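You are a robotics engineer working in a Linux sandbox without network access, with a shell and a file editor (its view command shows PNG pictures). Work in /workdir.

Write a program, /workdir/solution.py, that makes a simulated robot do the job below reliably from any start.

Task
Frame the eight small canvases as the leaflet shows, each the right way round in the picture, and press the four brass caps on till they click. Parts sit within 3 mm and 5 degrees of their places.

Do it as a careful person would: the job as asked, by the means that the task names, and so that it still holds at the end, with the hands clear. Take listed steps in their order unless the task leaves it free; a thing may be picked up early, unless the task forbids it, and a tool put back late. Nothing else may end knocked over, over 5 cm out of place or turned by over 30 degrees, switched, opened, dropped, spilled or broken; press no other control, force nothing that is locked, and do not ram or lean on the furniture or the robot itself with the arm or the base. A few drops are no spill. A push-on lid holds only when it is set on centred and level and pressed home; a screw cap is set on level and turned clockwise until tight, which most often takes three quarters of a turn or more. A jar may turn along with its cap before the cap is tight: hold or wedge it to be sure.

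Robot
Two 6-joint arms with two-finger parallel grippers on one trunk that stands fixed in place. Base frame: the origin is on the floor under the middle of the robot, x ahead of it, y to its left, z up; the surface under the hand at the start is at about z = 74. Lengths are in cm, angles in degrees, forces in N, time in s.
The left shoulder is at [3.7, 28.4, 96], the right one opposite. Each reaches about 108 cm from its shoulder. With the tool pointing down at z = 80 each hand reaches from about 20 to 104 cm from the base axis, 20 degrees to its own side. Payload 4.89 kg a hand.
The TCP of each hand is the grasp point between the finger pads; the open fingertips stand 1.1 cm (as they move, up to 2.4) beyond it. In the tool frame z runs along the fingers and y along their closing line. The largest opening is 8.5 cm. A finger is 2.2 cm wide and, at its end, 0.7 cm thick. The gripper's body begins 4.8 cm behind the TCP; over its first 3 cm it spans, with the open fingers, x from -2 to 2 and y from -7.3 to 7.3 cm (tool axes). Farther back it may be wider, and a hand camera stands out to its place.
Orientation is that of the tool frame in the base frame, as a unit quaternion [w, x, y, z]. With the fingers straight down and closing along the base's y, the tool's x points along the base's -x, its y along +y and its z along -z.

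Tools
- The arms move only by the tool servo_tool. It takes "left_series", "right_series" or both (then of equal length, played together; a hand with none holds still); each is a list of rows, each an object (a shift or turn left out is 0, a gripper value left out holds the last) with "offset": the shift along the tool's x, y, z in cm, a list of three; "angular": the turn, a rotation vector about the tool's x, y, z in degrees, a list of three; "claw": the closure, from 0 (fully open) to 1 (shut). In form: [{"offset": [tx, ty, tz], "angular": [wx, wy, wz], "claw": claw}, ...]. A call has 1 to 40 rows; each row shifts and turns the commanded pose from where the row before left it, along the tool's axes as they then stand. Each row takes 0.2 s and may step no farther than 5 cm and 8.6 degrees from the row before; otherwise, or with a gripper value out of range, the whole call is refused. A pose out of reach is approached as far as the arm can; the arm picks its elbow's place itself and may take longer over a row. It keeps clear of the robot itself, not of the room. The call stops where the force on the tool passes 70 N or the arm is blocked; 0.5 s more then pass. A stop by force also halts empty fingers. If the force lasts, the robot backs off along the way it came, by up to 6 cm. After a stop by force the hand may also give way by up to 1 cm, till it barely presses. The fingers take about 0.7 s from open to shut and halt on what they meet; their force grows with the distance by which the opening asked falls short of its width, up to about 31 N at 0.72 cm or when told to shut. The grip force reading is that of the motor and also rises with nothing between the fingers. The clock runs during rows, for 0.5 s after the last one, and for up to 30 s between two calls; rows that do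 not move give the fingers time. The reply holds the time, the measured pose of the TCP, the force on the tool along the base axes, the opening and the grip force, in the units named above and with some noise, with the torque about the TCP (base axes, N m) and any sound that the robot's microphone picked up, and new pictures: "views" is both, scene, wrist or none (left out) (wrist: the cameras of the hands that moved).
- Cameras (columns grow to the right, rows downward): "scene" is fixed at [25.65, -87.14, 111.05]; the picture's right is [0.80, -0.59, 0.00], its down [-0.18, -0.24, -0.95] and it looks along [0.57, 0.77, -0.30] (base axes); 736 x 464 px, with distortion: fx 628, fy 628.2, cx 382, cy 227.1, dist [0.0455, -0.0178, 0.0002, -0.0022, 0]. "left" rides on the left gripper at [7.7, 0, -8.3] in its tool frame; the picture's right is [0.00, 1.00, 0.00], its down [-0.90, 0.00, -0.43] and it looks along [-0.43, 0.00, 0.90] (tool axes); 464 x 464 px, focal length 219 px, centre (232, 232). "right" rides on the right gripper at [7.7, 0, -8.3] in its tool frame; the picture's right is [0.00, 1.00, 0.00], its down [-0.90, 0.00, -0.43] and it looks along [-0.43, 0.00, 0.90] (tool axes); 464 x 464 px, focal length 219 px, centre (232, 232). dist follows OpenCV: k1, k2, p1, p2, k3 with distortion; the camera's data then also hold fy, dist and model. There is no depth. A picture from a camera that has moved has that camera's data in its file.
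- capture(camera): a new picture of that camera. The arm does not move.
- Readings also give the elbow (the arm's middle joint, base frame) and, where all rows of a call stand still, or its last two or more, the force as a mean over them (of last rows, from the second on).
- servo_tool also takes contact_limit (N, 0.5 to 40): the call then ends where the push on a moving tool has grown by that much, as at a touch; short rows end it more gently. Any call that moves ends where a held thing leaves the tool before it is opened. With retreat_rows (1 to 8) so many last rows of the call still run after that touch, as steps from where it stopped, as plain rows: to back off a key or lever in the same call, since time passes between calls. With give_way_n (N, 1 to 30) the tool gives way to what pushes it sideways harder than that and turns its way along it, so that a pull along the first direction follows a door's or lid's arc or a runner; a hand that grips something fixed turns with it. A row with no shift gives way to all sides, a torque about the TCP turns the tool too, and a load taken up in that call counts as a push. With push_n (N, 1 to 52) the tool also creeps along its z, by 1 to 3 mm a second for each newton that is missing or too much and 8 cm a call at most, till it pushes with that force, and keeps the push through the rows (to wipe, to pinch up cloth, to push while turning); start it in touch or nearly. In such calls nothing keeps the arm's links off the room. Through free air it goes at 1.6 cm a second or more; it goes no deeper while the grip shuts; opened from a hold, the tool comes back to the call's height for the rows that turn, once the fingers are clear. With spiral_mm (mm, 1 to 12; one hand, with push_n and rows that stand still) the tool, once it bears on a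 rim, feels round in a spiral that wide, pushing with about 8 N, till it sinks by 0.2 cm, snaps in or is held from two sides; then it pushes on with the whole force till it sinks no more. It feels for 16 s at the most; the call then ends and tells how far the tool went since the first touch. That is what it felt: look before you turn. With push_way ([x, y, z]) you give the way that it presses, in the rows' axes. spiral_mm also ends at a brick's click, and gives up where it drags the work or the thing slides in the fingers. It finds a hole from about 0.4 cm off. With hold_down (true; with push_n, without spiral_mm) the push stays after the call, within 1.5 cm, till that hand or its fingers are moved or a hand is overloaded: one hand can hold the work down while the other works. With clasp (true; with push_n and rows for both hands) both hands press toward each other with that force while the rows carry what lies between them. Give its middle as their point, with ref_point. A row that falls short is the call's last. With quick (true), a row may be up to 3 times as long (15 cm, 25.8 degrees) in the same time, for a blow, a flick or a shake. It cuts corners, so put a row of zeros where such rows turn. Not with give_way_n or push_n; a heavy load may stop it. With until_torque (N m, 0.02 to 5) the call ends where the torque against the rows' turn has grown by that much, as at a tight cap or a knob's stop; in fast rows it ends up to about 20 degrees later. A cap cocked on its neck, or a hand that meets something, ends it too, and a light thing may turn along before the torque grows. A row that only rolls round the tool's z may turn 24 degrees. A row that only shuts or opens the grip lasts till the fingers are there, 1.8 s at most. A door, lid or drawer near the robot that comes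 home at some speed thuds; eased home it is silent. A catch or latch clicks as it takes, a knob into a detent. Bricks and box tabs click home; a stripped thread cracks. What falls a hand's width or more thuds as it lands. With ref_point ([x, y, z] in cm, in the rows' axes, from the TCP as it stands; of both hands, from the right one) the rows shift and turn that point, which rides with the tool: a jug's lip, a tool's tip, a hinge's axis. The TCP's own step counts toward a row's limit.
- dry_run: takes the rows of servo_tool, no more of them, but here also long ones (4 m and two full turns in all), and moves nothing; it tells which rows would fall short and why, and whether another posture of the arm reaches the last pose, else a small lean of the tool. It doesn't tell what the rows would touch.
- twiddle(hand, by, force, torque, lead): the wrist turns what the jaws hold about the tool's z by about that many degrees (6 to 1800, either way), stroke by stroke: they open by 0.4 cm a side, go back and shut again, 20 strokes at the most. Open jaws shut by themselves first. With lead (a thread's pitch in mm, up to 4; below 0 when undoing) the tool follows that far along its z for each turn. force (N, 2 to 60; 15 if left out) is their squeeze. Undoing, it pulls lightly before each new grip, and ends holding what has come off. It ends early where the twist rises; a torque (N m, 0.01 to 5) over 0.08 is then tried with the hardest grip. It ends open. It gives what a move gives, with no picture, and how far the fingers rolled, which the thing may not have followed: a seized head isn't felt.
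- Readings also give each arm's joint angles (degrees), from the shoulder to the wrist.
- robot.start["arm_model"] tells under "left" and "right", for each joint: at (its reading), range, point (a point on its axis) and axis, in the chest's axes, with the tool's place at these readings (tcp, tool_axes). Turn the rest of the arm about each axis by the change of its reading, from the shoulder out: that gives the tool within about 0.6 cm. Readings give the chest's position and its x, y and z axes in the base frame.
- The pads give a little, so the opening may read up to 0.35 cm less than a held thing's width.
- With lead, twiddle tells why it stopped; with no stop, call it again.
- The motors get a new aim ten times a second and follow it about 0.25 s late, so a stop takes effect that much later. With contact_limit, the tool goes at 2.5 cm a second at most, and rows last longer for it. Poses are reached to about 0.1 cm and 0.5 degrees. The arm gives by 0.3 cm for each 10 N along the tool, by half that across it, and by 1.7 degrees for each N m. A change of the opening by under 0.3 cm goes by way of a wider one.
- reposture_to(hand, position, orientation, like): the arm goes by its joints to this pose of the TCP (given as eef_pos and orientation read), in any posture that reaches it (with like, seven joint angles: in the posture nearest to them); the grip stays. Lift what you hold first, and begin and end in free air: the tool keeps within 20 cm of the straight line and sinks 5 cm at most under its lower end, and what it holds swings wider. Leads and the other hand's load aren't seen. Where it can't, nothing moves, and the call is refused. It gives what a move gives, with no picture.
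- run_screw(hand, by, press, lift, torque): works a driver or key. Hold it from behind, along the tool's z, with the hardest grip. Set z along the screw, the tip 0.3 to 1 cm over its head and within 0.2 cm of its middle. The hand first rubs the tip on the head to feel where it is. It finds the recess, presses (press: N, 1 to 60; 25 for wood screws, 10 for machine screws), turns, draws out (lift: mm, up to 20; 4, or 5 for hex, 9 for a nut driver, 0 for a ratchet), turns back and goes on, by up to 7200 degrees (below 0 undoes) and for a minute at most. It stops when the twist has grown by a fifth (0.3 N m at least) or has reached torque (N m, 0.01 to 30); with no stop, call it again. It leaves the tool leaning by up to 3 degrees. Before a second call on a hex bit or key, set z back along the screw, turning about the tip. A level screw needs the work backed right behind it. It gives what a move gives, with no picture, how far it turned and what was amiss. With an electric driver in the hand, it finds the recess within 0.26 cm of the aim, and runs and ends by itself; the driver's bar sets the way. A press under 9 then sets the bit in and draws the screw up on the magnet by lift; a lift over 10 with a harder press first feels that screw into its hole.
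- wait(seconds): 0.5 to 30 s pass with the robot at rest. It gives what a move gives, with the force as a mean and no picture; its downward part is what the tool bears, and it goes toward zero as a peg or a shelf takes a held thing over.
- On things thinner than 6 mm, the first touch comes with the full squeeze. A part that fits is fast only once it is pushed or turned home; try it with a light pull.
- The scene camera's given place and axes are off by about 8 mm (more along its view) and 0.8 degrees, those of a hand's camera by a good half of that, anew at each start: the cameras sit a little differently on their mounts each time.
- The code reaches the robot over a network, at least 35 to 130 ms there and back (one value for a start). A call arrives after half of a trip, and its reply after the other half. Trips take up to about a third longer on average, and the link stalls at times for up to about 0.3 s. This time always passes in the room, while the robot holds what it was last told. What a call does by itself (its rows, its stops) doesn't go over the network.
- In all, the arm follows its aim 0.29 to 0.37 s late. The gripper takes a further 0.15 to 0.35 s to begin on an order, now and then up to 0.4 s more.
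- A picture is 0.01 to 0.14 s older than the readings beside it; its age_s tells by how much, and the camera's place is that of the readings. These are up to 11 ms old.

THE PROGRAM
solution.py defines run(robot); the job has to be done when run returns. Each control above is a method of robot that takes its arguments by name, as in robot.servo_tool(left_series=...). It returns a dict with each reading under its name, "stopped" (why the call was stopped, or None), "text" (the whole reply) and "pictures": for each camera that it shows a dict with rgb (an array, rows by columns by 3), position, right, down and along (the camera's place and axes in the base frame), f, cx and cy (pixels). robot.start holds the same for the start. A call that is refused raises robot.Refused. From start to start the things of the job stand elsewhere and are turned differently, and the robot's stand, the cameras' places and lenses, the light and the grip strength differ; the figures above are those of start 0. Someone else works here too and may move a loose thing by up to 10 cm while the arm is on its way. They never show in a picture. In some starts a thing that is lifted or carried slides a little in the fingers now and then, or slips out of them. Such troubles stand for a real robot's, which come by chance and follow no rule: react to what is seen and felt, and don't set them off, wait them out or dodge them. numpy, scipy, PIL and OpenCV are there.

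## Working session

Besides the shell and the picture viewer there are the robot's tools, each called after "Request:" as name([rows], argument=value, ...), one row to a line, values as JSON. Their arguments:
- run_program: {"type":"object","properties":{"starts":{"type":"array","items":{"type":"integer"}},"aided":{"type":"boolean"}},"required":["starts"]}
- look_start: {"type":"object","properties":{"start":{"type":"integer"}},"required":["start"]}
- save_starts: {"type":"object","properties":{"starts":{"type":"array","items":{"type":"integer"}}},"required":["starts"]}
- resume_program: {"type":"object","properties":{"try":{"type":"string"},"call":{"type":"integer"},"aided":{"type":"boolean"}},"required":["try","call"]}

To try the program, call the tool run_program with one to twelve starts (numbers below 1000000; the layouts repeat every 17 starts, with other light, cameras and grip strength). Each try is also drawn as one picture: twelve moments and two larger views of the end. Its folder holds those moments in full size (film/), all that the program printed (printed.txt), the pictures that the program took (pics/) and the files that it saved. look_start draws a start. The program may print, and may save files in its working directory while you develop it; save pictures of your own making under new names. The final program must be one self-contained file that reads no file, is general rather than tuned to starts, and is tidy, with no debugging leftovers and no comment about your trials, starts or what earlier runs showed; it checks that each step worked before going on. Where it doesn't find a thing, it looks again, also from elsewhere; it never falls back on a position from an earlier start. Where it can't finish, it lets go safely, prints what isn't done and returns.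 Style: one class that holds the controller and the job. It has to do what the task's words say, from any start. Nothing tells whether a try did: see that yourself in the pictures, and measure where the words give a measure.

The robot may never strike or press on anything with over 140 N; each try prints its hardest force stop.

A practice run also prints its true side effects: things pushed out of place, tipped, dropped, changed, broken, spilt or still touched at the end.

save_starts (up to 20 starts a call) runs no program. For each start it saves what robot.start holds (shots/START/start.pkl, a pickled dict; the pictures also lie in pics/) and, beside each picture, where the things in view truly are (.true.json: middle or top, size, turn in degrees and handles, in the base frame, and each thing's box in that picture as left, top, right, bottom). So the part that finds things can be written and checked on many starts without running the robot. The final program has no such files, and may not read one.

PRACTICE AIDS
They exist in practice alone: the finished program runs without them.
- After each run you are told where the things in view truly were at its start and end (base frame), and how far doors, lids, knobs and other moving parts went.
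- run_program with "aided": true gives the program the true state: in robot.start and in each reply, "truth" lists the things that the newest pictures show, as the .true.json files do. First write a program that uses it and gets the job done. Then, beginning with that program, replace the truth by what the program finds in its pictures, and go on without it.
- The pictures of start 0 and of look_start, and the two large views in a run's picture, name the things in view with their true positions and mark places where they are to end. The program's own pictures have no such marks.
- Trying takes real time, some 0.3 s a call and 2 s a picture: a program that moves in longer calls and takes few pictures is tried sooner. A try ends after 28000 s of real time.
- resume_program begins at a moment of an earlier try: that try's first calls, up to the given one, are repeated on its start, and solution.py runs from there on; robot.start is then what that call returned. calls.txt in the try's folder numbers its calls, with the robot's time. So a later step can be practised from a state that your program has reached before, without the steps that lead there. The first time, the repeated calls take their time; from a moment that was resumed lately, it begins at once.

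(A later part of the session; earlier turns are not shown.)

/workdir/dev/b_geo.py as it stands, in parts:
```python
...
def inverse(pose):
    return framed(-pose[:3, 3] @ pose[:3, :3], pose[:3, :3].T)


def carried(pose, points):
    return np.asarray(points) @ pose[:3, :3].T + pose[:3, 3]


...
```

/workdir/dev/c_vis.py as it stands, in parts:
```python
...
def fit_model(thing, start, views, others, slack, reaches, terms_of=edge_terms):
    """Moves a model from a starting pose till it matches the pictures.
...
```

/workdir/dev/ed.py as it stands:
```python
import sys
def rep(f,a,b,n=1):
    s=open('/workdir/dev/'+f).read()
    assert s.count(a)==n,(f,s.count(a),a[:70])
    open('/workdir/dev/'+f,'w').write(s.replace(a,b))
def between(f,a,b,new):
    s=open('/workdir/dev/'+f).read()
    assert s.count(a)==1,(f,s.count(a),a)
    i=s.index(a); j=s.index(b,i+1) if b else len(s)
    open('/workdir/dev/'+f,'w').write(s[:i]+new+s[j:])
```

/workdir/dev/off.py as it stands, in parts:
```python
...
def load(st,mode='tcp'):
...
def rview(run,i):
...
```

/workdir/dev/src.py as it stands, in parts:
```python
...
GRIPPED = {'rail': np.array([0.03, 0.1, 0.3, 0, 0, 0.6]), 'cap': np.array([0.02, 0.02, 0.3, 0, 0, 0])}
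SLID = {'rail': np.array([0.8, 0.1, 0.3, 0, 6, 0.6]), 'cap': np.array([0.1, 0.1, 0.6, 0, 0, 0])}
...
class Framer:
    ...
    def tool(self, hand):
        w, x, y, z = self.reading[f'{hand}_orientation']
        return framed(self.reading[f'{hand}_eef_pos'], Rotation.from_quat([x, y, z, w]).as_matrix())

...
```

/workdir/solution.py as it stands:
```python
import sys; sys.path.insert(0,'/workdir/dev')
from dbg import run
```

Request:
run_program(starts=[68,42,45,50], aided=true)

```text
start 68: the program ran to its end; ended at 396 s after 237 calls; force stops 0; side effects: none; picture: runs/035_start68/film.png
truly, at the start (base frame, cm): backing board middle [81.3, -1.7, 76.2], turned -88.0 degrees; blue mini canvas middle [76.7, 50.5, 74.8], turned -102.0 degrees; yellow mini canvas middle [70.0, 21.1, 74.8], turned -154.0 degrees; orange mini canvas middle [92.0, 33.7, 74.8], turned 83.0 degrees; purple mini canvas middle [82.1, 18.7, 74.8], turned 86.0 degrees; teal mini canvas middle [93.6, 23.0, 74.8], turned -74.0 degrees; green mini canvas middle [66.3, 50.7, 74.8], turned -116.0 degrees; brown mini canvas middle [77.9, 41.0, 74.8], turned -63.0 degrees; red mini canvas middle [81.2, 30.7, 74.8], turned -99.0 degrees; long frame rail middle [82.0, -22.1, 75.2], turned 2.0 degrees; long frame rail middle [80.8, -28.0, 75.2], turned -1.0 degrees; short frame rail middle [77.5, -35.0, 75.2], turned -5.0 degrees; short frame rail middle [73.4, -46.7, 75.2], turned -141.0 degrees; corner cap middle [92.7, -31.9, 74.8], turned -74.0 degrees; corner cap middle [88.1, -42.2, 74.8], turned -53.0 degrees; corner cap middle [109.0, -34.3, 74.8], turned 73.0 degrees
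truly, at the end (base frame, cm): backing board middle [76.7, -2.3, 76.2], turned -90.0 degrees; blue mini canvas middle [76.7, 50.5, 74.8], turned -102.0 degrees; yellow mini canvas middle [70.0, 21.1, 74.8], turned -154.0 degrees; orange mini canvas middle [92.0, 33.7, 74.8], turned 83.0 degrees; purple mini canvas middle [82.1, 18.7, 74.8], turned 86.0 degrees; teal mini canvas middle [93.6, 23.0, 74.8], turned -74.0 degrees; green mini canvas middle [66.3, 50.7, 74.8], turned -116.0 degrees; brown mini canvas middle [77.9, 41.0, 74.8], turned -63.0 degrees; red mini canvas middle [81.2, 30.7, 74.8], turned -99.0 degrees; long frame rail middle [87.3, -2.4, 76.3], turned 90.0 degrees; long frame rail middle [66.1, -2.3, 76.3], turned 90.0 degrees; short frame rail middle [76.6, -16.8, 76.3], turned 0.0 degrees; short frame rail middle [76.8, 12.3, 76.3], turned 180.0 degrees; corner cap middle [92.7, -31.9, 74.8], turned -74.0 degrees; corner cap middle [88.1, -42.2, 74.8], turned -53.0 degrees; corner cap middle [109.0, -34.3, 74.8], turned 73.0 degrees
long rail: it would not go home
Not fitted: purple, orange, yellow, blue, red, brown, green, teal, cap, cap, cap, cap

start 42: the program ran to its end; ended at 380 s after 212 calls; force stops 0; side effects: none; picture: runs/035_start42/film.png
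truly, at the start (base frame, cm): backing board middle [83.3, -2.2, 76.2], turned -94.0 degrees; blue mini canvas middle [81.6, 41.7, 74.8], turned 75.0 degrees; yellow mini canvas middle [69.8, 22.5, 74.8], turned 86.0 degrees; orange mini canvas middle [94.2, 31.5, 74.8], turned -55.0 degrees; purple mini canvas middle [80.7, 18.5, 74.8], turned 90.0 degrees; teal mini canvas middle [97.3, 18.8, 74.8], turned -93.0 degrees; green mini canvas middle [71.3, 39.6, 74.8], turned -9.0 degrees; brown mini canvas middle [67.1, 29.6, 74.8], turned 91.0 degrees; red mini canvas middle [80.4, 30.5, 74.8], turned 150.0 degrees; long frame rail middle [82.0, -21.5, 75.2], turned 1.0 degrees; long frame rail middle [81.1, -27.0, 75.2], turned 0.0 degrees; short frame rail middle [78.1, -34.0, 75.2], turned 7.0 degrees; short frame rail middle [86.1, -50.2, 75.2], turned 8.0 degrees; corner cap middle [99.7, -25.7, 74.8], turned -89.0 degrees; corner cap middle [96.3, -36.7, 74.8], turned 0.0 degrees; corner cap middle [107.2, -36.1, 74.8], turned -180.0 degrees
truly, at the end (base frame, cm): backing board middle [78.3, -1.9, 76.2], turned -86.0 degrees; blue mini canvas middle [81.6, 41.7, 74.8], turned 75.0 degrees; yellow mini canvas middle [69.8, 22.5, 74.8], turned 86.0 degrees; orange mini canvas middle [94.2, 31.5, 74.8], turned -55.0 degrees; purple mini canvas middle [80.7, 18.5, 74.8], turned 90.0 degrees; teal mini canvas middle [97.3, 18.8, 74.8], turned -93.0 degrees; green mini canvas middle [71.3, 39.6, 74.8], turned -9.0 degrees; brown mini canvas middle [67.1, 29.6, 74.8], turned 91.0 degrees; red mini canvas middle [80.4, 30.5, 74.8], turned 150.0 degrees; long frame rail middle [67.7, -2.6, 76.3], turned 94.0 degrees; long frame rail middle [88.9, -1.1, 76.3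], turned 94.0 degrees; short frame rail middle [79.3, -16.3, 76.3], turned 4.0 degrees; short frame rail middle [77.2, 12.6, 76.3], turned 4.0 degrees; corner cap middle [99.7, -25.7, 74.8], turned -89.0 degrees; corner cap middle [96.3, -36.7, 74.8], turned 0.0 degrees; corner cap middle [107.2, -36.1, 74.8], turned -180.0 degrees
long rail: it slipped out of the fingers
Not fitted: purple, orange, yellow, blue, red, brown, green, teal, cap, cap, cap, cap

start 45: the program ran to its end; ended at 320 s after 182 calls; force stops 0; side effects: none; picture: runs/035_start45/film.png
truly, at the start (base frame, cm): backing board middle [83.8, 7.0, 76.2], turned -88.0 degrees; blue mini canvas middle [89.2, 50.2, 74.8], turned -34.0 degrees; yellow mini canvas middle [70.1, 29.1, 74.8], turned 95.0 degrees; orange mini canvas middle [91.1, 38.2, 74.8], turned -54.0 degrees; purple mini canvas middle [81.8, 28.3, 74.8], turned 98.0 degrees; teal mini canvas middle [94.6, 28.8, 74.8], turned -107.0 degrees; green mini canvas middle [75.4, 46.3, 74.8], turned -76.0 degrees; brown mini canvas middle [67.0, 36.5, 74.8], turned 88.0 degrees; red mini canvas middle [79.2, 37.4, 74.8], turned -71.0 degrees; long frame rail middle [84.7, -15.4, 75.2], turned 5.0 degrees; long frame rail middle [80.7, -21.2, 75.2], turned -4.0 degrees; short frame rail middle [102.6, -40.9, 75.2], turned 3.0 degrees; short frame rail middle [78.0, -45.6, 75.2], turned -19.0 degrees; corner cap middle [104.2, -24.5, 74.8], turned -81.0 degrees; corner cap middle [83.3, -27.8, 74.8], turned -11.0 degrees; corner cap middle [89.9, -29.8, 74.8], turned -59.0 degrees
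truly, at the end (base frame, cm): backing board middle [74.1, 4.0, 76.2], turned -83.0 degrees; blue mini canvas middle [89.2, 50.2, 74.8], turned -34.0 degrees; yellow mini canvas middle [70.1, 29.1, 74.8], turned 95.0 degrees; orange mini canvas middle [91.1, 38.2, 74.8], turned -54.0 degrees; purple mini canvas middle [81.8, 28.3, 74.8], turned 98.0 degrees; teal mini canvas middle [94.6, 28.8, 74.8], turned -107.0 degrees; green mini canvas middle [75.4, 46.3, 74.8], turned -76.0 degrees; brown mini canvas middle [67.0, 36.5, 74.8], turned 88.0 degrees; red mini canvas middle [79.2, 37.4, 74.8], turned -71.0 degrees; long frame rail middle [63.7, 2.9, 76.3], turned 97.0 degrees; long frame rail middle [84.7, 5.2, 76.3], turned 97.0 degrees; short frame rail middle [72.5, 18.5, 76.3], turned 7.0 degrees; short frame rail middle [75.8, -10.4, 76.3], turned 7.0 degrees; corner cap middle [104.2, -24.5, 74.8], turned -81.0 degrees; corner cap middle [89.9, -29.8, 74.8], turned -59.0 degrees; corner cap middle [104.6, -33.0, 74.8], turned 155.0 degrees
Not fitted: purple, orange, yellow, blue, red, brown, green, teal, cap, cap, cap, cap

start 50: the program ran to its end; ended at 351 s after 190 calls; force stops 0; side effects: none; picture: runs/035_start50/film.png
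truly, at the start (base frame, cm): backing board middle [80.5, 1.7, 76.2], turned -168.0 degrees; blue mini canvas middle [96.3, 50.3, 74.8], turned 57.0 degrees; yellow mini canvas middle [66.3, 23.0, 74.8], turned -4.0 degrees; orange mini canvas middle [96.2, 37.1, 74.8], turned 101.0 degrees; purple mini canvas middle [76.7, 25.9, 74.8], turned 64.0 degrees; teal mini canvas middle [92.8, 26.4, 74.8], turned -155.0 degrees; green mini canvas middle [81.0, 45.2, 74.8], turned 70.0 degrees; brown mini canvas middle [70.2, 41.7, 74.8], turned -61.0 degrees; red mini canvas middle [82.0, 34.9, 74.8], turned -85.0 degrees; long frame rail middle [83.9, -18.2, 75.2], turned -179.0 degrees; long frame rail middle [82.0, -22.5, 75.2], turned -1.0 degrees; short frame rail middle [76.6, -27.0, 75.2], turned 2.0 degrees; short frame rail middle [81.6, -45.5, 75.2], turned -54.0 degrees; corner cap middle [96.2, -30.5, 74.8], turned -97.0 degrees; corner cap middle [94.3, -46.2, 74.8], turned -66.0 degrees; corner cap middle [101.3, -26.1, 74.8], turned -119.0 degrees
truly, at the end (base frame, cm): backing board middle [79.3, -10.3, 76.2], turned 178.0 degrees; blue mini canvas middle [96.3, 50.3, 74.8], turned 57.0 degrees; yellow mini canvas middle [66.3, 23.0, 74.8], turned -4.0 degrees; orange mini canvas middle [96.2, 37.1, 74.8], turned 101.0 degrees; purple mini canvas middle [76.7, 25.9, 74.8], turned 64.0 degrees; teal mini canvas middle [92.8, 26.4, 74.8], turned -155.0 degrees; green mini canvas middle [81.0, 45.2, 74.8], turned 70.0 degrees; brown mini canvas middle [70.2, 41.7, 74.8], turned -61.0 degrees; red mini canvas middle [82.0, 34.9, 74.8], turned -85.0 degrees; long frame rail middle [78.8, -20.9, 76.3], turned 178.0 degrees; long frame rail middle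 [79.7, 0.4, 76.3], turned -2.0 degrees; short frame rail middle [64.8, -9.7, 76.3], turned 88.0 degrees; short frame rail middle [93.8, -10.9, 76.3], turned 88.0 degrees; corner cap middle [96.2, -30.5, 74.8], turned -97.0 degrees; corner cap middle [94.3, -46.2, 74.8], turned -66.0 degrees; corner cap middle [101.3, -26.1, 74.8], turned -119.0 degrees
Not fitted: purple, orange, yellow, blue, red, brown, green, teal, cap, cap, cap, cap
```

```bash
cd /workdir; cp dev/src.py solution.py; F='s/ err \[[^]]*\]//; s/^ *[0-9]* #//; s/  */ /g; s/TRUE //g'; grep -E 'MISS|HK|rail (True|False)|servo c5|GAUGE|SEARCH|TROUBLE' runs/035_start68/log.txt | sed "$F" | cut -c1-130 | head -62
```

```text
41 GAUGE [.03 0 .17 0 0 -.09] (82.04 -22.01 74.16 y2.14 t0.0) [82.0, -22.0] z74.0 y2.0 t0
44 GAUGE [-.09 -.01 -.31 0 3.45 -.16] (69.18 -1.41 78.81 y89.81 t3.6) [69.2, -1.4] z77.3 y90.0 t4
51 MISS long rail unseen end
53 servo c5 left 4.08 F [-.10 .50 -.10] T [.21 -.02 -.03] gap 2.02 TOUCH
53 HK z3.63 pitch0.5 tw -0.21 Fz -0.1 g27 
54 HK z4.04 pitch0.0 tw 0.05 Fz -1.4 g28 
55 HK z4.22 pitch-0.4 tw 0.07 Fz -1.3 g27 [69.3, -1.6] z78.7 y90.0 t1 B[75.9, -1.5] z74.0 y-89.0 t0
56 HK z4.28 pitch-0.1 tw 0.04 Fz -0.8 g27 
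57 HK z3.81 pitch0.1 tw -0.04 Fz -0.3 g27 
58 HK z3.69 pitch-0.0 tw -0.20 Fz 0.1 g27 
59 HK z3.73 pitch-0.1 tw -0.15 Fz 0.8 g27 
60 HK z3.74 pitch-0.1 tw -0.13 Fz 0.0 g27 
61 HK z3.70 pitch-0.1 tw -0.09 Fz 0.1 g27 
63 rail False 3.57:-0.13/3.2 3.57:-0.13/5.8
65 GAUGE [.02 0 .07 0 -.82 .04] (68.92 -1.31 79.25 y90.15 t0.6) [68.9, -1.3] z78.9 y90.0 t0
71 rail False 3.55:-0.13/1.9 3.51:-0.25/4.2
73 GAUGE [.01 .08 -.12 0 1.34 1.77] (68.83 -1.60 79.06 y93.44 t1.3) [68.7, -1.6] z78.1 y94.0 t3
83 rail False 3.49:-0.04/-0.4 3.29:-0.04/0.9 3.24:0.12/2.2 3.16:0.18/3.6
85 GAUGE [-.04 -.17 -.31 0 2.53 -2.85] (64.86 -1.83 78.86 y82.98 t2.5) [64.9, -1.8] z77.7 y83.0 t3
88 rail False 3.47:-0.22/0.5
89 TROUBLE RuntimeError('it would not go home')
92 GAUGE [-.03 .08 -.20 0 2.12 1.00] (89.96 -53.82 75.25 y1.42 t1.5) [90.0, -53.8] z74.0 y1.0 t3
97 SEARCH long rail (90.00 -54.00 74.00 y0.00 t0.0) [90.1, -54.0] z74.0 y0.0 t0
106 GAUGE [.03 .01 .13 0 0 .13] (80.83 -28.05 74.12 y-0.29 t0.0) [80.8, -28.1] z74.0 y0.0 t0
113 MISS long rail seen end
115 servo c5 left 3.72 F [.60 .70 -1.10] T [-.06 .01 .01] gap 2.01 TOUCH
115 HK z3.20 pitch-0.3 tw 0.06 Fz -1.1 g27 
116 HK z4.24 pitch-0.2 tw 0.07 Fz -1.3 g27 
117 HK z4.14 pitch0.2 tw 0.05 Fz -0.9 g27 [69.9, -2.3] z78.6 y89.0 t1 B[76.9, -2.3] z74.0 y-91.0 t0
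117 GAUGE [-.04 0 -.13 0 1.64 .03] (69.91 -2.33 79.08 y89.03 t1.4) [69.9, -2.3] z78.6 y89.0 t1
118 HK z4.20 pitch-0.0 tw 0.07 Fz -1.1 g27 
119 HK z3.81 pitch-0.0 tw 0.03 Fz -1.1 g27 
120 HK z3.80 pitch-0.0 tw 0.04 Fz -1.3 g27 
121 HK z3.92 pitch0.5 tw 0.09 Fz -1.3 g27 
122 HK z3.79 pitch-0.0 tw 0.07 Fz -0.6 g26 
123 HK z3.72 pitch-0.0 tw 0.05 Fz -0.2 g27 
127 rail False 3.45:-0.13/0.6 3.34:-0.24/1.2
143 servo c5 left 0.66 F [.50 -.40 .70] T [.15 -.01 .02] gap 2.01 TOUCH
144 rail True 3.47:-0.06/-0.7 3.42:-0.11/1.0 3.07:0.04/-1.4 3.06:-0.00/-0.5 2.85:-0.03/-1.0
153 GAUGE [.02 .03 .14 0 0 .27] (90.11 -54.11 74.14 y0.34 t0.0) [90.1, -54.1] z74.0 y0.0 t0
156 GAUGE [-.06 -.04 -.21 0 2.41 -.52] (90.81 -2.65 79.05 y89.85 t2.6) [90.8, -2.6] z78.0 y90.0 t3
168 servo c5 left 0.73 F [.10 .80 -.30] T [.04 .01 0] gap 1.97 TOUCH
169 rail True 3.40:0.03/-1.4 3.35:0.06/-1.2 3.19:0.05/-1.5 2.97:0.04/-0.9 2.84:0.04/-0.8
178 GAUGE [-.03 -.01 .15 0 0 .28] (77.50 -35.26 74.15 y175.96 t0.0) [77.5, -35.3] z74.0 y-4.0 t0
183 MISS short rail unseen end
185 servo c5 left 2.30 F [-.90 -.90 .90] T [0 -.22 .05] gap 2.0 TOUCH
185 HK z1.81 pitch-0.4 tw -0.22 Fz 0.9 g27 
186 HK z4.09 pitch-0.1 tw -0.00 Fz -0.5 g26 
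187 HK z4.07 pitch0.5 tw -0.01 Fz -0.6 g27 [76.6, -20.2] z78.7 y0.0 t2 B[76.8, -2.3] z74.0 y-90.0 t0
187 GAUGE [-.04 0 .03 0 1.50 -.03] (76.64 -20.23 79.16 y179.79 t1.0) [76.6, -20.2] z78.7 y0.0 t2
188 HK z4.12 pitch0.3 tw -0.00 Fz -0.9 g27 
189 HK z2.51 pitch0.3 tw 0.05 Fz -0.8 g27 
190 HK z2.32 pitch0.3 tw 0.02 Fz -0.8 g27 
201 servo c5 left 0.67 F [1.40 .90 1.00] T [.05 .08 .04] gap 2.0 TOUCH
201 rail True 2.32:0.02/-0.8 2.18:0.17/1.7 1.93:-0.00/-0.1 1.89:-0.05/-0.3 1.68:0.01/0.3 1.29:0.01/0.1 1.18:-0.04/0.7 0.91:0.04/0.
210 HK z-1.06 pitch0.0 tw 0.07 Fz 0.1 g27 [73.4, -46.7] z74.0 y-141.0 t0 B[76.8, -2.3] z74.0 y-90.0 t0
210 GAUGE [.03 0 .14 0 0 0] (73.41 -46.72 74.14 y39.29 t0.0) [73.4, -46.7] z74.0 y-141.0 t0
211 HK z4.19 pitch0.0 tw -0.00 Fz -0.1 g26 
212 HK z4.07 pitch0.0 tw -0.00 Fz -0.5 g26 
215 MISS short rail seen end
217 servo c5 left 1.88 F [.60 -.10 .10] T [0 -.06 0] gap 1.99 TOUCH
217 HK z1.38 pitch-0.3 tw -0.06 Fz 0.1 g27 
```

```bash
cd /workdir; F='s/ err \[[^]]*\]//; s/^ *[0-9]* #//; s/  */ /g; s/TRUE //g'; for s in 42 45 50; do echo "# $s"; grep -E 'MISS|HK|rail (True|False)|GAUGE|SEARCH|TROUBLE' runs/035_start$s/log.txt | grep -A4 -E 'MISS' | grep -v '^--' | sed "$F; s/ B\[.*//; s/(.*//" | cut -c1-90 | paste -d' ' - - - - - | cut -c1-250; grep -E 'rail (True|False)|SEARCH|TROUBLE' runs/035_start$s/log.txt | awk '{printf "%s ", $4}'; echo; done
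```

```text
# 42
58 MISS long rail unseen end 60 HK z1.45 pitch0.0 tw -0.01 Fz 0.2 g41  61 HK z4.08 pitch-0.2 tw 0.06 Fz 0.0 g42  62 HK z4.08 pitch-0.3 tw 0.10 Fz -1.9 g42 [69.0, -2.4] z78.2 y89.0 t5 62 GAUGE [.13 -.03 .44 0 -4.86 -.42] 
93 MISS long rail seen end 95 HK z3.19 pitch-0.5 tw 0.18 Fz -0.4 g42  96 HK z4.16 pitch-0.1 tw 0.03 Fz -1.5 g42  97 HK z4.33 pitch0.2 tw 0.02 Fz -1.8 g42 [85.1, -1.0] z79.2 y94.0 t0 98 HK z4.09 pitch0.2 tw 0.06 Fz -0.8 g42 
137 MISS short rail unseen end 144 HK z1.51 pitch0.2 tw 0.03 Fz -0.5 g42  145 HK z4.11 pitch0.4 tw -0.01 Fz -0.3 g42  146 HK z4.12 pitch-0.1 tw 0.04 Fz -0.7 g42 [79.5, -19.7] z78.6 y4.0 t3 146 GAUGE [.09 0 .05 0 -2.94 .08] 
190 MISS short rail seen end 192 HK z2.17 pitch-0.3 tw 0.05 Fz 0.1 g41  193 HK z4.24 pitch0.0 tw 0.01 Fz -0.4 g42  194 HK z4.16 pitch0.4 tw -0.01 Fz -0.6 g42 [77.0, 16.0] z79.0 y4.0 t1 195 HK z4.29 pitch0.0 tw 0.00 Fz -1.8 g42 
RuntimeError('it long board True False True False True True 
# 45
46 MISS long rail unseen end 54 HK z3.40 pitch0.1 tw 0.19 Fz 1.1 g41  55 HK z4.17 pitch0.1 tw 0.04 Fz -0.3 g40  56 HK z4.31 pitch-0.1 tw 0.04 Fz -0.3 g40 [68.8, 4.8] z79.3 y93.0 t0 57 HK z4.29 pitch-0.0 tw 0.04 Fz -1.3 g41 
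83 MISS long rail seen end 91 HK z2.86 pitch0.4 tw 0.04 Fz -0.1 g41  92 HK z4.19 pitch0.2 tw 0.07 Fz -1.2 g41  93 HK z4.31 pitch-0.7 tw -0.02 Fz 0.0 g41 [83.2, 5.3] z78.0 y91.0 t3 93 GAUGE [.08 .09 -.34 0 -3.61 -1.12] 
126 MISS short rail unseen end 130 HK z1.13 pitch-0.5 tw -0.06 Fz -0.9 g41  131 HK z4.11 pitch0.2 tw 0.02 Fz -1.3 g41  132 HK z4.15 pitch0.5 tw -0.02 Fz -0.9 g41 [76.3, -13.8] z78.4 y7.0 t4 132 GAUGE [-.11 0 .07 0 3.88 .04] 
160 MISS short rail seen end 162 HK z2.16 pitch-0.1 tw 0.16 Fz 1.7 g41  163 HK z4.19 pitch0.0 tw 0.02 Fz -0.4 g40  164 HK z4.09 pitch0.3 tw 0.05 Fz -1.2 g41 [72.0, 21.8] z79.0 y7.0 t0 165 HK z4.18 pitch0.1 tw -0.01 Fz -0.7 g41 
True False True True True 
# 50
59 MISS long rail unseen end 63 HK z3.20 pitch0.0 tw 0.03 Fz -1.7 g44  64 HK z4.06 pitch0.0 tw 0.03 Fz -1.5 g44  65 HK z4.21 pitch-0.1 tw 0.02 Fz -0.8 g44 [78.6, -16.2] z79.2 y178.0 t1 66 HK z4.18 pitch0.3 tw 0.07 Fz -1.1 g44 
88 MISS long rail seen end 90 HK z3.41 pitch0.2 tw -0.19 Fz -0.4 g44  91 HK z4.01 pitch-0.4 tw 0.09 Fz -1.0 g44  92 HK z4.09 pitch-0.6 tw 0.04 Fz -0.4 g44 [79.9, 11.9] z78.8 y-3.0 t1 93 HK z3.93 pitch-0.3 tw 0.04 Fz -0.7 g44 
117 MISS short rail unseen end 119 HK z1.12 pitch0.8 tw -0.21 Fz 0.6 g44  120 HK z4.12 pitch-0.2 tw -0.01 Fz -0.5 g44  121 HK z4.22 pitch-0.8 tw -0.01 Fz -1.0 g44 [68.4, -1.9] z78.6 y87.0 t4 121 GAUGE [.11 0 .08 0 -3.96 -.10] 
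162 MISS short rail seen end 164 HK z1.82 pitch-0.1 tw 0.06 Fz -0.5 g44  165 HK z4.19 pitch-0.1 tw 0.02 Fz -1.0 g44  166 HK z4.07 pitch-0.1 tw 0.01 Fz -0.2 g44 [90.2, -10.6] z78.4 y88.0 t3 166 GAUGE [.11 0 -.06 0 -3.40 .10] 
True True True True 
```

```bash
cd /workdir/dev; cat off.py | head -40; cat > t_tilt.py <<'EOF'
import glob,pickle,sys
from off import *
rows=[]
for run in sorted(glob.glob('../runs/035_*'))+sorted(glob.glob('../runs/034_*'))+sorted(glob.glob('../runs/032_*')):
    for f in sorted(glob.glob(run+'/views/*.pkl')):
        d=pickle.load(open(f,'rb'))
        if not d['held'] or not d['truth']: continue
        i,seat,_=d['held']
        name=d['things'][i+1][0]
        if 'rail' not in name or d['rolls'][i+1]: continue
        pose=d['tool']@seat
        T=[t for t in d['truth'] if t['name'].split()[0]==name.split()[0]]
        t=min(T,key=lambda t:np.hypot(*(np.array(t['centre'][:2])-pose[:2,3])))
        rows.append((f,i,t))
print(len(rows)); print(rows[3]); pickle.dump(rows,open('tilt_rows.pkl','wb'))
EOF
python3 t_tilt.py
```

```text
import os; os.environ['OMP_NUM_THREADS']='1'; os.environ['OPENBLAS_NUM_THREADS']='1'
import sys,pickle,time; sys.path.insert(0,'/workdir')
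from src import *
from sheet import sheet
np.set_printoptions(precision=3,suppress=True,linewidth=170)
NOM=np.array([[0,1,0],[-.9023,0,-.4311],[-.4311,0,.9023]]).T
STARTS=[0,1,3,4,5,7,8,9,10,11,14,15]
def white_of(ims):
    px=np.concatenate([i[:250:4,::4].reshape(-1,3) for i in ims]).astype(float)
    b=px.min(1); m=b>0.75*np.percentile(b,95)
    return np.median(px[m],0)
def mkview(s,white,mount=np.eye(4),mode='tcp'):
    C=np.array([s['right'],s['down'],s['along']]).T; u,_,vt=np.linalg.svd(C); C=u@vt
    p=np.array(s['position'])
    if mode=='tcp': p=s['tcp']+C@NOM.T@np.array([7.7,0,-8.3])
    if mode=='tool': C=s['R']@NOM; p=s['tcp']+s['R']@np.array([7.7,0,-8.3])
    v=SimpleNamespace(hand=s['cam'],image=(s['rgb']/white).astype(np.float32),given=framed(p,C),focal=s['f'],centre=np.array([s['cx'],s['cy']])-.5,gap=s['gap'],tool=framed(s['tcp'],s['R']),truth=s['truth'],rgb=s['rgb'],table=np.array([(0,0,-99.)]))
    v.pose=v.given@mount; v.clear=clear_of_hand(v); return v
def load(st,mode='tcp'):
    S=pickle.load(open(f'/workdir/runs/008_start{st}/shots.pkl','rb')); V={}
    for h in SIDES:
        s=[x for x in S if x['cam']==h][:14]; w=white_of([x['rgb'] for x in s[:4]])
        V[h]=[mkview(x,w,mode=mode) for x in s]
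    T={}
    for x in S:
        for t in x['truth'] or []: T[(t['name'],tuple(t['centre']))]=t
    return V,list(T.values())
def tpose(t): return flat(t['centre'][0],t['centre'][1],t['foot_top_z'][0],t['yaw'])
def draw(v,things,sc=1,mask=True):
    im=np.clip(v.image*215,0,255).astype(np.uint8)[...,::-1].copy()
    if mask: im[v.clear<.5,:2]//=2
    im=cv2.resize(im,None,fx=sc,fy=sc,interpolation=cv2.INTER_CUBIC)
    for t in things:
        P,px,n,st=outline(v,t,[o for o in things if o is not t])
        if not len(P): continue
        o,s=edge_offsets(v,px,n,st,2)
        for p,oo,ss in zip(px,o,s):
            x,y=np.round((p+.5)*sc-.5).astype(int); cv2.circle(im,(x,y),0 if sc<2 else 1,(0,255,0) if abs(oo)<1 and ss>.05 else (255,0,255),-1)
    return im

172
('../runs/035_start42/views/035.pkl', 9, {'name': 'long frame rail', 'centre': [69.0, -2.4, 80.8], 'size': [30.9, 2.0, 2.4], 'yaw': 89.0, 'tilt': 5, 'foot_top_z': [78.2, 83.3]})
```

```bash
cd /workdir/dev; sed -n '40,70p' off.py; cat > t_tilt2.py <<'EOF'
import glob,pickle,sys
from off import *
rows=pickle.load(open('tilt_rows.pkl','rb'))
def ends(part,pose,seat):
    s=np.sign(carried(inverse(seat),(5,0,0))[0])
    return carried(pose,[(s*part.size[0]/2,0,1.165),(-s*part.size[0]/2,0,1.165)])[:,2]
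out=[]
for f,i,t in rows:
    run,n=f.split('/')[2],int(f[-7:-4])
    v,things=rview(run,n)[:2]
    part=things[i+1]; seat=v.held[1]; start=v.tool@seat
    if start[2,3]<74.5: first=True
    else: first=False
    others=[o for o in things if o is not part and o.pose is not None and o.place is None]
    x,_,z=np.radians(carried(inverse(seat),(0,0,1.8)))
    piv=4*np.array([-z,0,x,0,1,0]); G=GRIPPED['rail']
    S={'firm':np.vstack([np.diag(G*(1,1,.1,1,1,1)),piv]),'z':np.vstack([np.diag(G),piv]),'xz':np.vstack([np.diag(G*(5,1,1,1,1,1)),piv]),'slid':SLID['rail']}
    ext=(t['foot_top_z'][1]-t['foot_top_z'][0]-2.4)/2; c=(sum(t['foot_top_z'])/2+t['centre'][2])/2
    R={}
    for k,s in S.items():
        ft=fit_model(part,start,[v],others,s,(20,14,10,6,4,2,2) if k=='slid' else (12,8,4,3,2,2)); R[k]=(ends(part,ft.pose,seat),ft.support)
    sg=np.sign(R['slid'][0][0]-R['slid'][0][1]+R['z'][0][0]-R['z'][0][1]); tr=np.array([c+sg*ext,c-sg*ext])
    e0=ends(part,start,seat)-tr
    out.append((run,n,first,e0,{k:(r[0]-tr,r[1]) for k,r in R.items()}))
    if not first and (abs(e0).max()>.3): print(run[-2:],n,part.name[0],'was %5.2f %5.2f'%tuple(e0),*['| %s %5.2f %5.2f s%.2f'%(k,*(r[0]-tr),r[1]) for k,r in R.items()])
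for name,sel in (('first',lambda o:o[2]),('still',lambda o:not o[2] and abs(o[3]).max()<=.3),('moved',lambda o:not o[2] and abs(o[3]).max()>.3)):
    O=[o for o in out if sel(o)]; print(name,len(O))
    for k in S: E=np.array([o[4][k][0] for o in O]); print('  ',k,'mean',E.mean(0),'sd',E.std(0),'max',abs(E).max(0))
EOF
python3 t_tilt2.py
```

```text
def calload(st):
    V,T=load(st); M,B=pickle.load(open('/workdir/dev/cal.pkl','rb'))[st]
    for h in SIDES:
        for v in V[h]: v.pose=v.given@M[h]
    b=new_board(); b.pose=B
    return V,T,b
def thing_of(t):
    n=t['name']
    o=new_canvas(n.split()[0]) if 'canvas' in n else new_rail(n.split()[0]+' rail') if 'rail' in n else new_cap() if 'cap' in n else new_board()
    o.pose=tpose(t)
    if 'rail' in n and t['size'][0]<5: o.pose=o.pose@flat(yaw=90)
    return o
def table_of(run):
    return pickle.load(open('/workdir/runs/%s/stock.pkl'%run.replace('s','_start'),'rb'))['table']
def rview(run,i):
    import glob
    d=pickle.load(open(glob.glob('/workdir/runs/%s/views/%03d.pkl'%(run.replace('s','_start') if 's' in run else run+'*',i))[0],'rb')); v=SimpleNamespace(**d)
    v.image=np.float32(v.rgb/v.white); v.clear=clear_of_hand(v); v.table=getattr(v,'table',None) if hasattr(v,'table') else table_of(run); v.objs=[]; v.hp=None
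    for k,(n,p,pl) in enumerate(v.things):
        o=new_board() if n=='board' else new_cap() if n=='cap' else new_rail(n) if 'rail' in n else new_canvas(n)
        o.pose=p; o.place=pl
        if getattr(v,'rolls',None) and v.rolls[k]: turn_over(o,v.rolls[k])
        if v.held and v.held[0]==k-1:
            v.hp=o; o.pose=v.tool@v.held[1]
            o.faces=v.held[2] if isinstance(v.held[2],list) else [(np.eye(4),v.held[2])] if v.held[2] is not None else []
        if p is not None: v.objs.append(o)
    v.all=v.objs; v.objs=[new_board(v.all[0].pose,[o for o in v.all if o.place is not None])]+[o for o in v.all[1:] if o.place is None] if v.all else []
    return v
def u8(im): return np.clip(im[...,::-1]*215,0,255).astype(np.uint8)Traceback (most recent call last):
  File "/workdir/dev/t_tilt2.py", line 10, in <module>
    v,things=rview(run,n)[:2]
             ~~~~~^^^^^^^
  File "/workdir/dev/off.py", line 57, in rview
    d=pickle.load(open(glob.glob('/workdir/runs/%s/views/%03d.pkl'%(run.replace('s','_start') if 's' in run else run+'*',i))[0],'rb')); v=SimpleNamespace(**d)
                       ~~~~~~~~~~~~~~~~~~~~~~~~~~~~~~~~~~~~~~~~~~~~~~~~~~~~~~~~~~~~~~~~~~~~~~~~~~~~~~~~~~~~~~~~~~~~~~~~~~~~~^^^
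IndexError: list index out of range
```

```bash
cd /workdir/dev; python3 - <<'EOF'
from ed import *
rep('t_tilt2.py',"v,things=rview(run,n)[:2]\n    part=things[i+1];","v=rview(run.replace('_start','_s'),n); things=v.objs\n    part=v.hp;")
EOF
python3 t_tilt2.py
```

```text
Traceback (most recent call last):
  File "/workdir/dev/t_tilt2.py", line 10, in <module>
    v=rview(run.replace('_start','_s'),n); things=v.objs
  File "/workdir/dev/off.py", line 57, in rview
    d=pickle.load(open(glob.glob('/workdir/runs/%s/views/%03d.pkl'%(run.replace('s','_start') if 's' in run else run+'*',i))[0],'rb')); v=SimpleNamespace(**d)
                       ~~~~~~~~~~~~~~~~~~~~~~~~~~~~~~~~~~~~~~~~~~~~~~~~~~~~~~~~~~~~~~~~~~~~~~~~~~~~~~~~~~~~~~~~~~~~~~~~~~~~~^^^
IndexError: list index out of range
```

```bash
cd /workdir/dev; sed -i "s/run.replace('_start','_s')/run.replace('_start','s')/" t_tilt2.py; python3 t_tilt2.py
```

```text
42 34 l was  0.33 -0.21 | firm  0.33 -0.18 s0.92 | z  0.36  0.16 s0.96 | xz  0.41  0.09 s0.96 | slid  0.42  0.04 s0.96
42 35 l was  0.98 -1.93 | firm  0.10 -0.19 s0.80 | z  0.15  0.12 s0.79 | xz  0.12  0.16 s0.79 | slid  0.13 -0.12 s0.79
42 52 s was  0.59 -0.71 | firm  0.06 -0.07 s0.91 | z  0.06 -0.15 s0.91 | xz  0.06 -0.16 s0.91 | slid  0.06 -0.15 s0.91
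42 58 s was  0.08  0.77 | firm  0.03  0.83 s0.77 | z  0.11  0.10 s1.00 | xz  0.11  0.09 s1.00 | slid  0.12  0.10 s0.96
45 35 l was -0.63  1.49 | firm  0.00  0.18 s0.82 | z  0.02  0.31 s0.82 | xz  0.06  0.23 s0.82 | slid  0.06  0.32 s0.85
45 42 s was  0.86 -1.06 | firm  0.15 -0.21 s0.90 | z  0.15 -0.19 s0.90 | xz  0.17 -0.20 s0.89 | slid  0.16 -0.20 s0.89
50 44 s was  0.82 -0.94 | firm  0.11 -0.06 s0.98 | z  0.12  0.09 s0.97 | xz  0.12  0.09 s0.97 | slid  0.11  0.08 s0.97
50 53 s was -0.51  0.69 | firm  0.11 -0.06 s0.98 | z  0.13 -0.05 s0.98 | xz  0.13 -0.05 s0.98 | slid  0.13 -0.05 s0.98
68 28 l was -0.58  1.76 | firm  0.04  0.51 s0.96 | z  0.04  0.41 s0.96 | xz  0.03  0.42 s0.96 | slid  0.03  0.54 s0.96
68 29 l was  0.16  0.36 | firm  0.07  0.53 s0.94 | z  0.06  0.32 s0.98 | xz  0.07  0.31 s0.98 | slid  0.07  0.32 s0.98
68 31 l was -0.21  1.06 | firm  0.03  0.58 s0.76 | z  0.08 -0.51 s0.84 | xz  0.17 -0.74 s0.82 | slid  0.05  0.29 s0.75
68 32 l was -0.36  1.43 | firm -0.08  0.88 s0.78 | z -0.01  0.35 s0.98 | xz  0.03  0.25 s0.98 | slid  0.01  0.45 s1.00
68 33 l was -0.32  1.55 | firm  0.05  0.77 s0.97 | z  0.08  0.03 s1.00 | xz  0.08  0.03 s1.00 | slid  0.08  0.10 s1.00
68 42 l was -0.30  0.64 | firm  0.01  0.07 s0.94 | z  0.02  0.31 s0.96 | xz  0.03  0.29 s0.96 | slid  0.03  0.32 s0.96
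68 48 l was -0.38  1.19 | firm  0.05  0.33 s0.88 | z -0.02  0.36 s0.92 | xz -0.04  0.38 s0.90 | slid  0.06  0.24 s0.84
68 54 s was  0.52 -0.37 | firm  0.24 -0.04 s1.00 | z  0.24 -0.07 s1.00 | xz  0.26 -0.08 s1.00 | slid  0.26 -0.08 s1.00
68 60 s was -0.83  1.14 | firm  0.15 -0.04 s1.00 | z  0.15  0.00 s1.00 | xz  0.15  0.00 s1.00 | slid  0.16 -0.00 s1.00
53 134 s was  0.01  0.75 | firm  0.23  0.44 s0.61 | z  0.12  0.06 s0.97 | xz  0.13  0.06 s0.96 | slid  0.13  0.06 s0.97
54 73 l was  0.19  0.54 | firm  0.11  0.67 s0.98 | z  0.09  0.26 s1.00 | xz  0.07  0.30 s1.00 | slid  0.05  0.35 s1.00
56 122 s was  0.76 -1.32 | firm  0.13 -0.00 s1.00 | z  0.12 -0.04 s1.00 | xz  0.10 -0.02 s1.00 | slid  0.09 -0.05 s1.00
first 74
   firm mean [ 0.029 -0.091] sd [0.066 0.088] max [0.168 0.322]
   z mean [0.068 0.112] sd [0.055 0.133] max [0.175 0.66 ]
   xz mean [0.135 0.037] sd [0.047 0.092] max [0.234 0.465]
   slid mean [0.144 0.018] sd [0.054 0.087] max [0.286 0.474]
still 78
   firm mean [0.07  0.029] sd [0.082 0.121] max [0.287 0.511]
   z mean [0.073 0.101] sd [0.072 0.16 ] max [0.238 0.59 ]
   xz mean [0.102 0.064] sd [0.073 0.17 ] max [0.238 0.583]
   slid mean [0.108 0.051] sd [0.076 0.166] max [0.246 0.647]
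moved 20
   firm mean [0.095 0.247] sd [0.091 0.362] max [0.327 0.877]
   z mean [0.104 0.092] sd [0.086 0.224] max [0.364 0.514]
   xz mean [0.113 0.072] sd [0.092 0.253] max [0.407 0.737]
   slid mean [0.11  0.128] sd [0.092 0.208] max [0.424 0.542]
```

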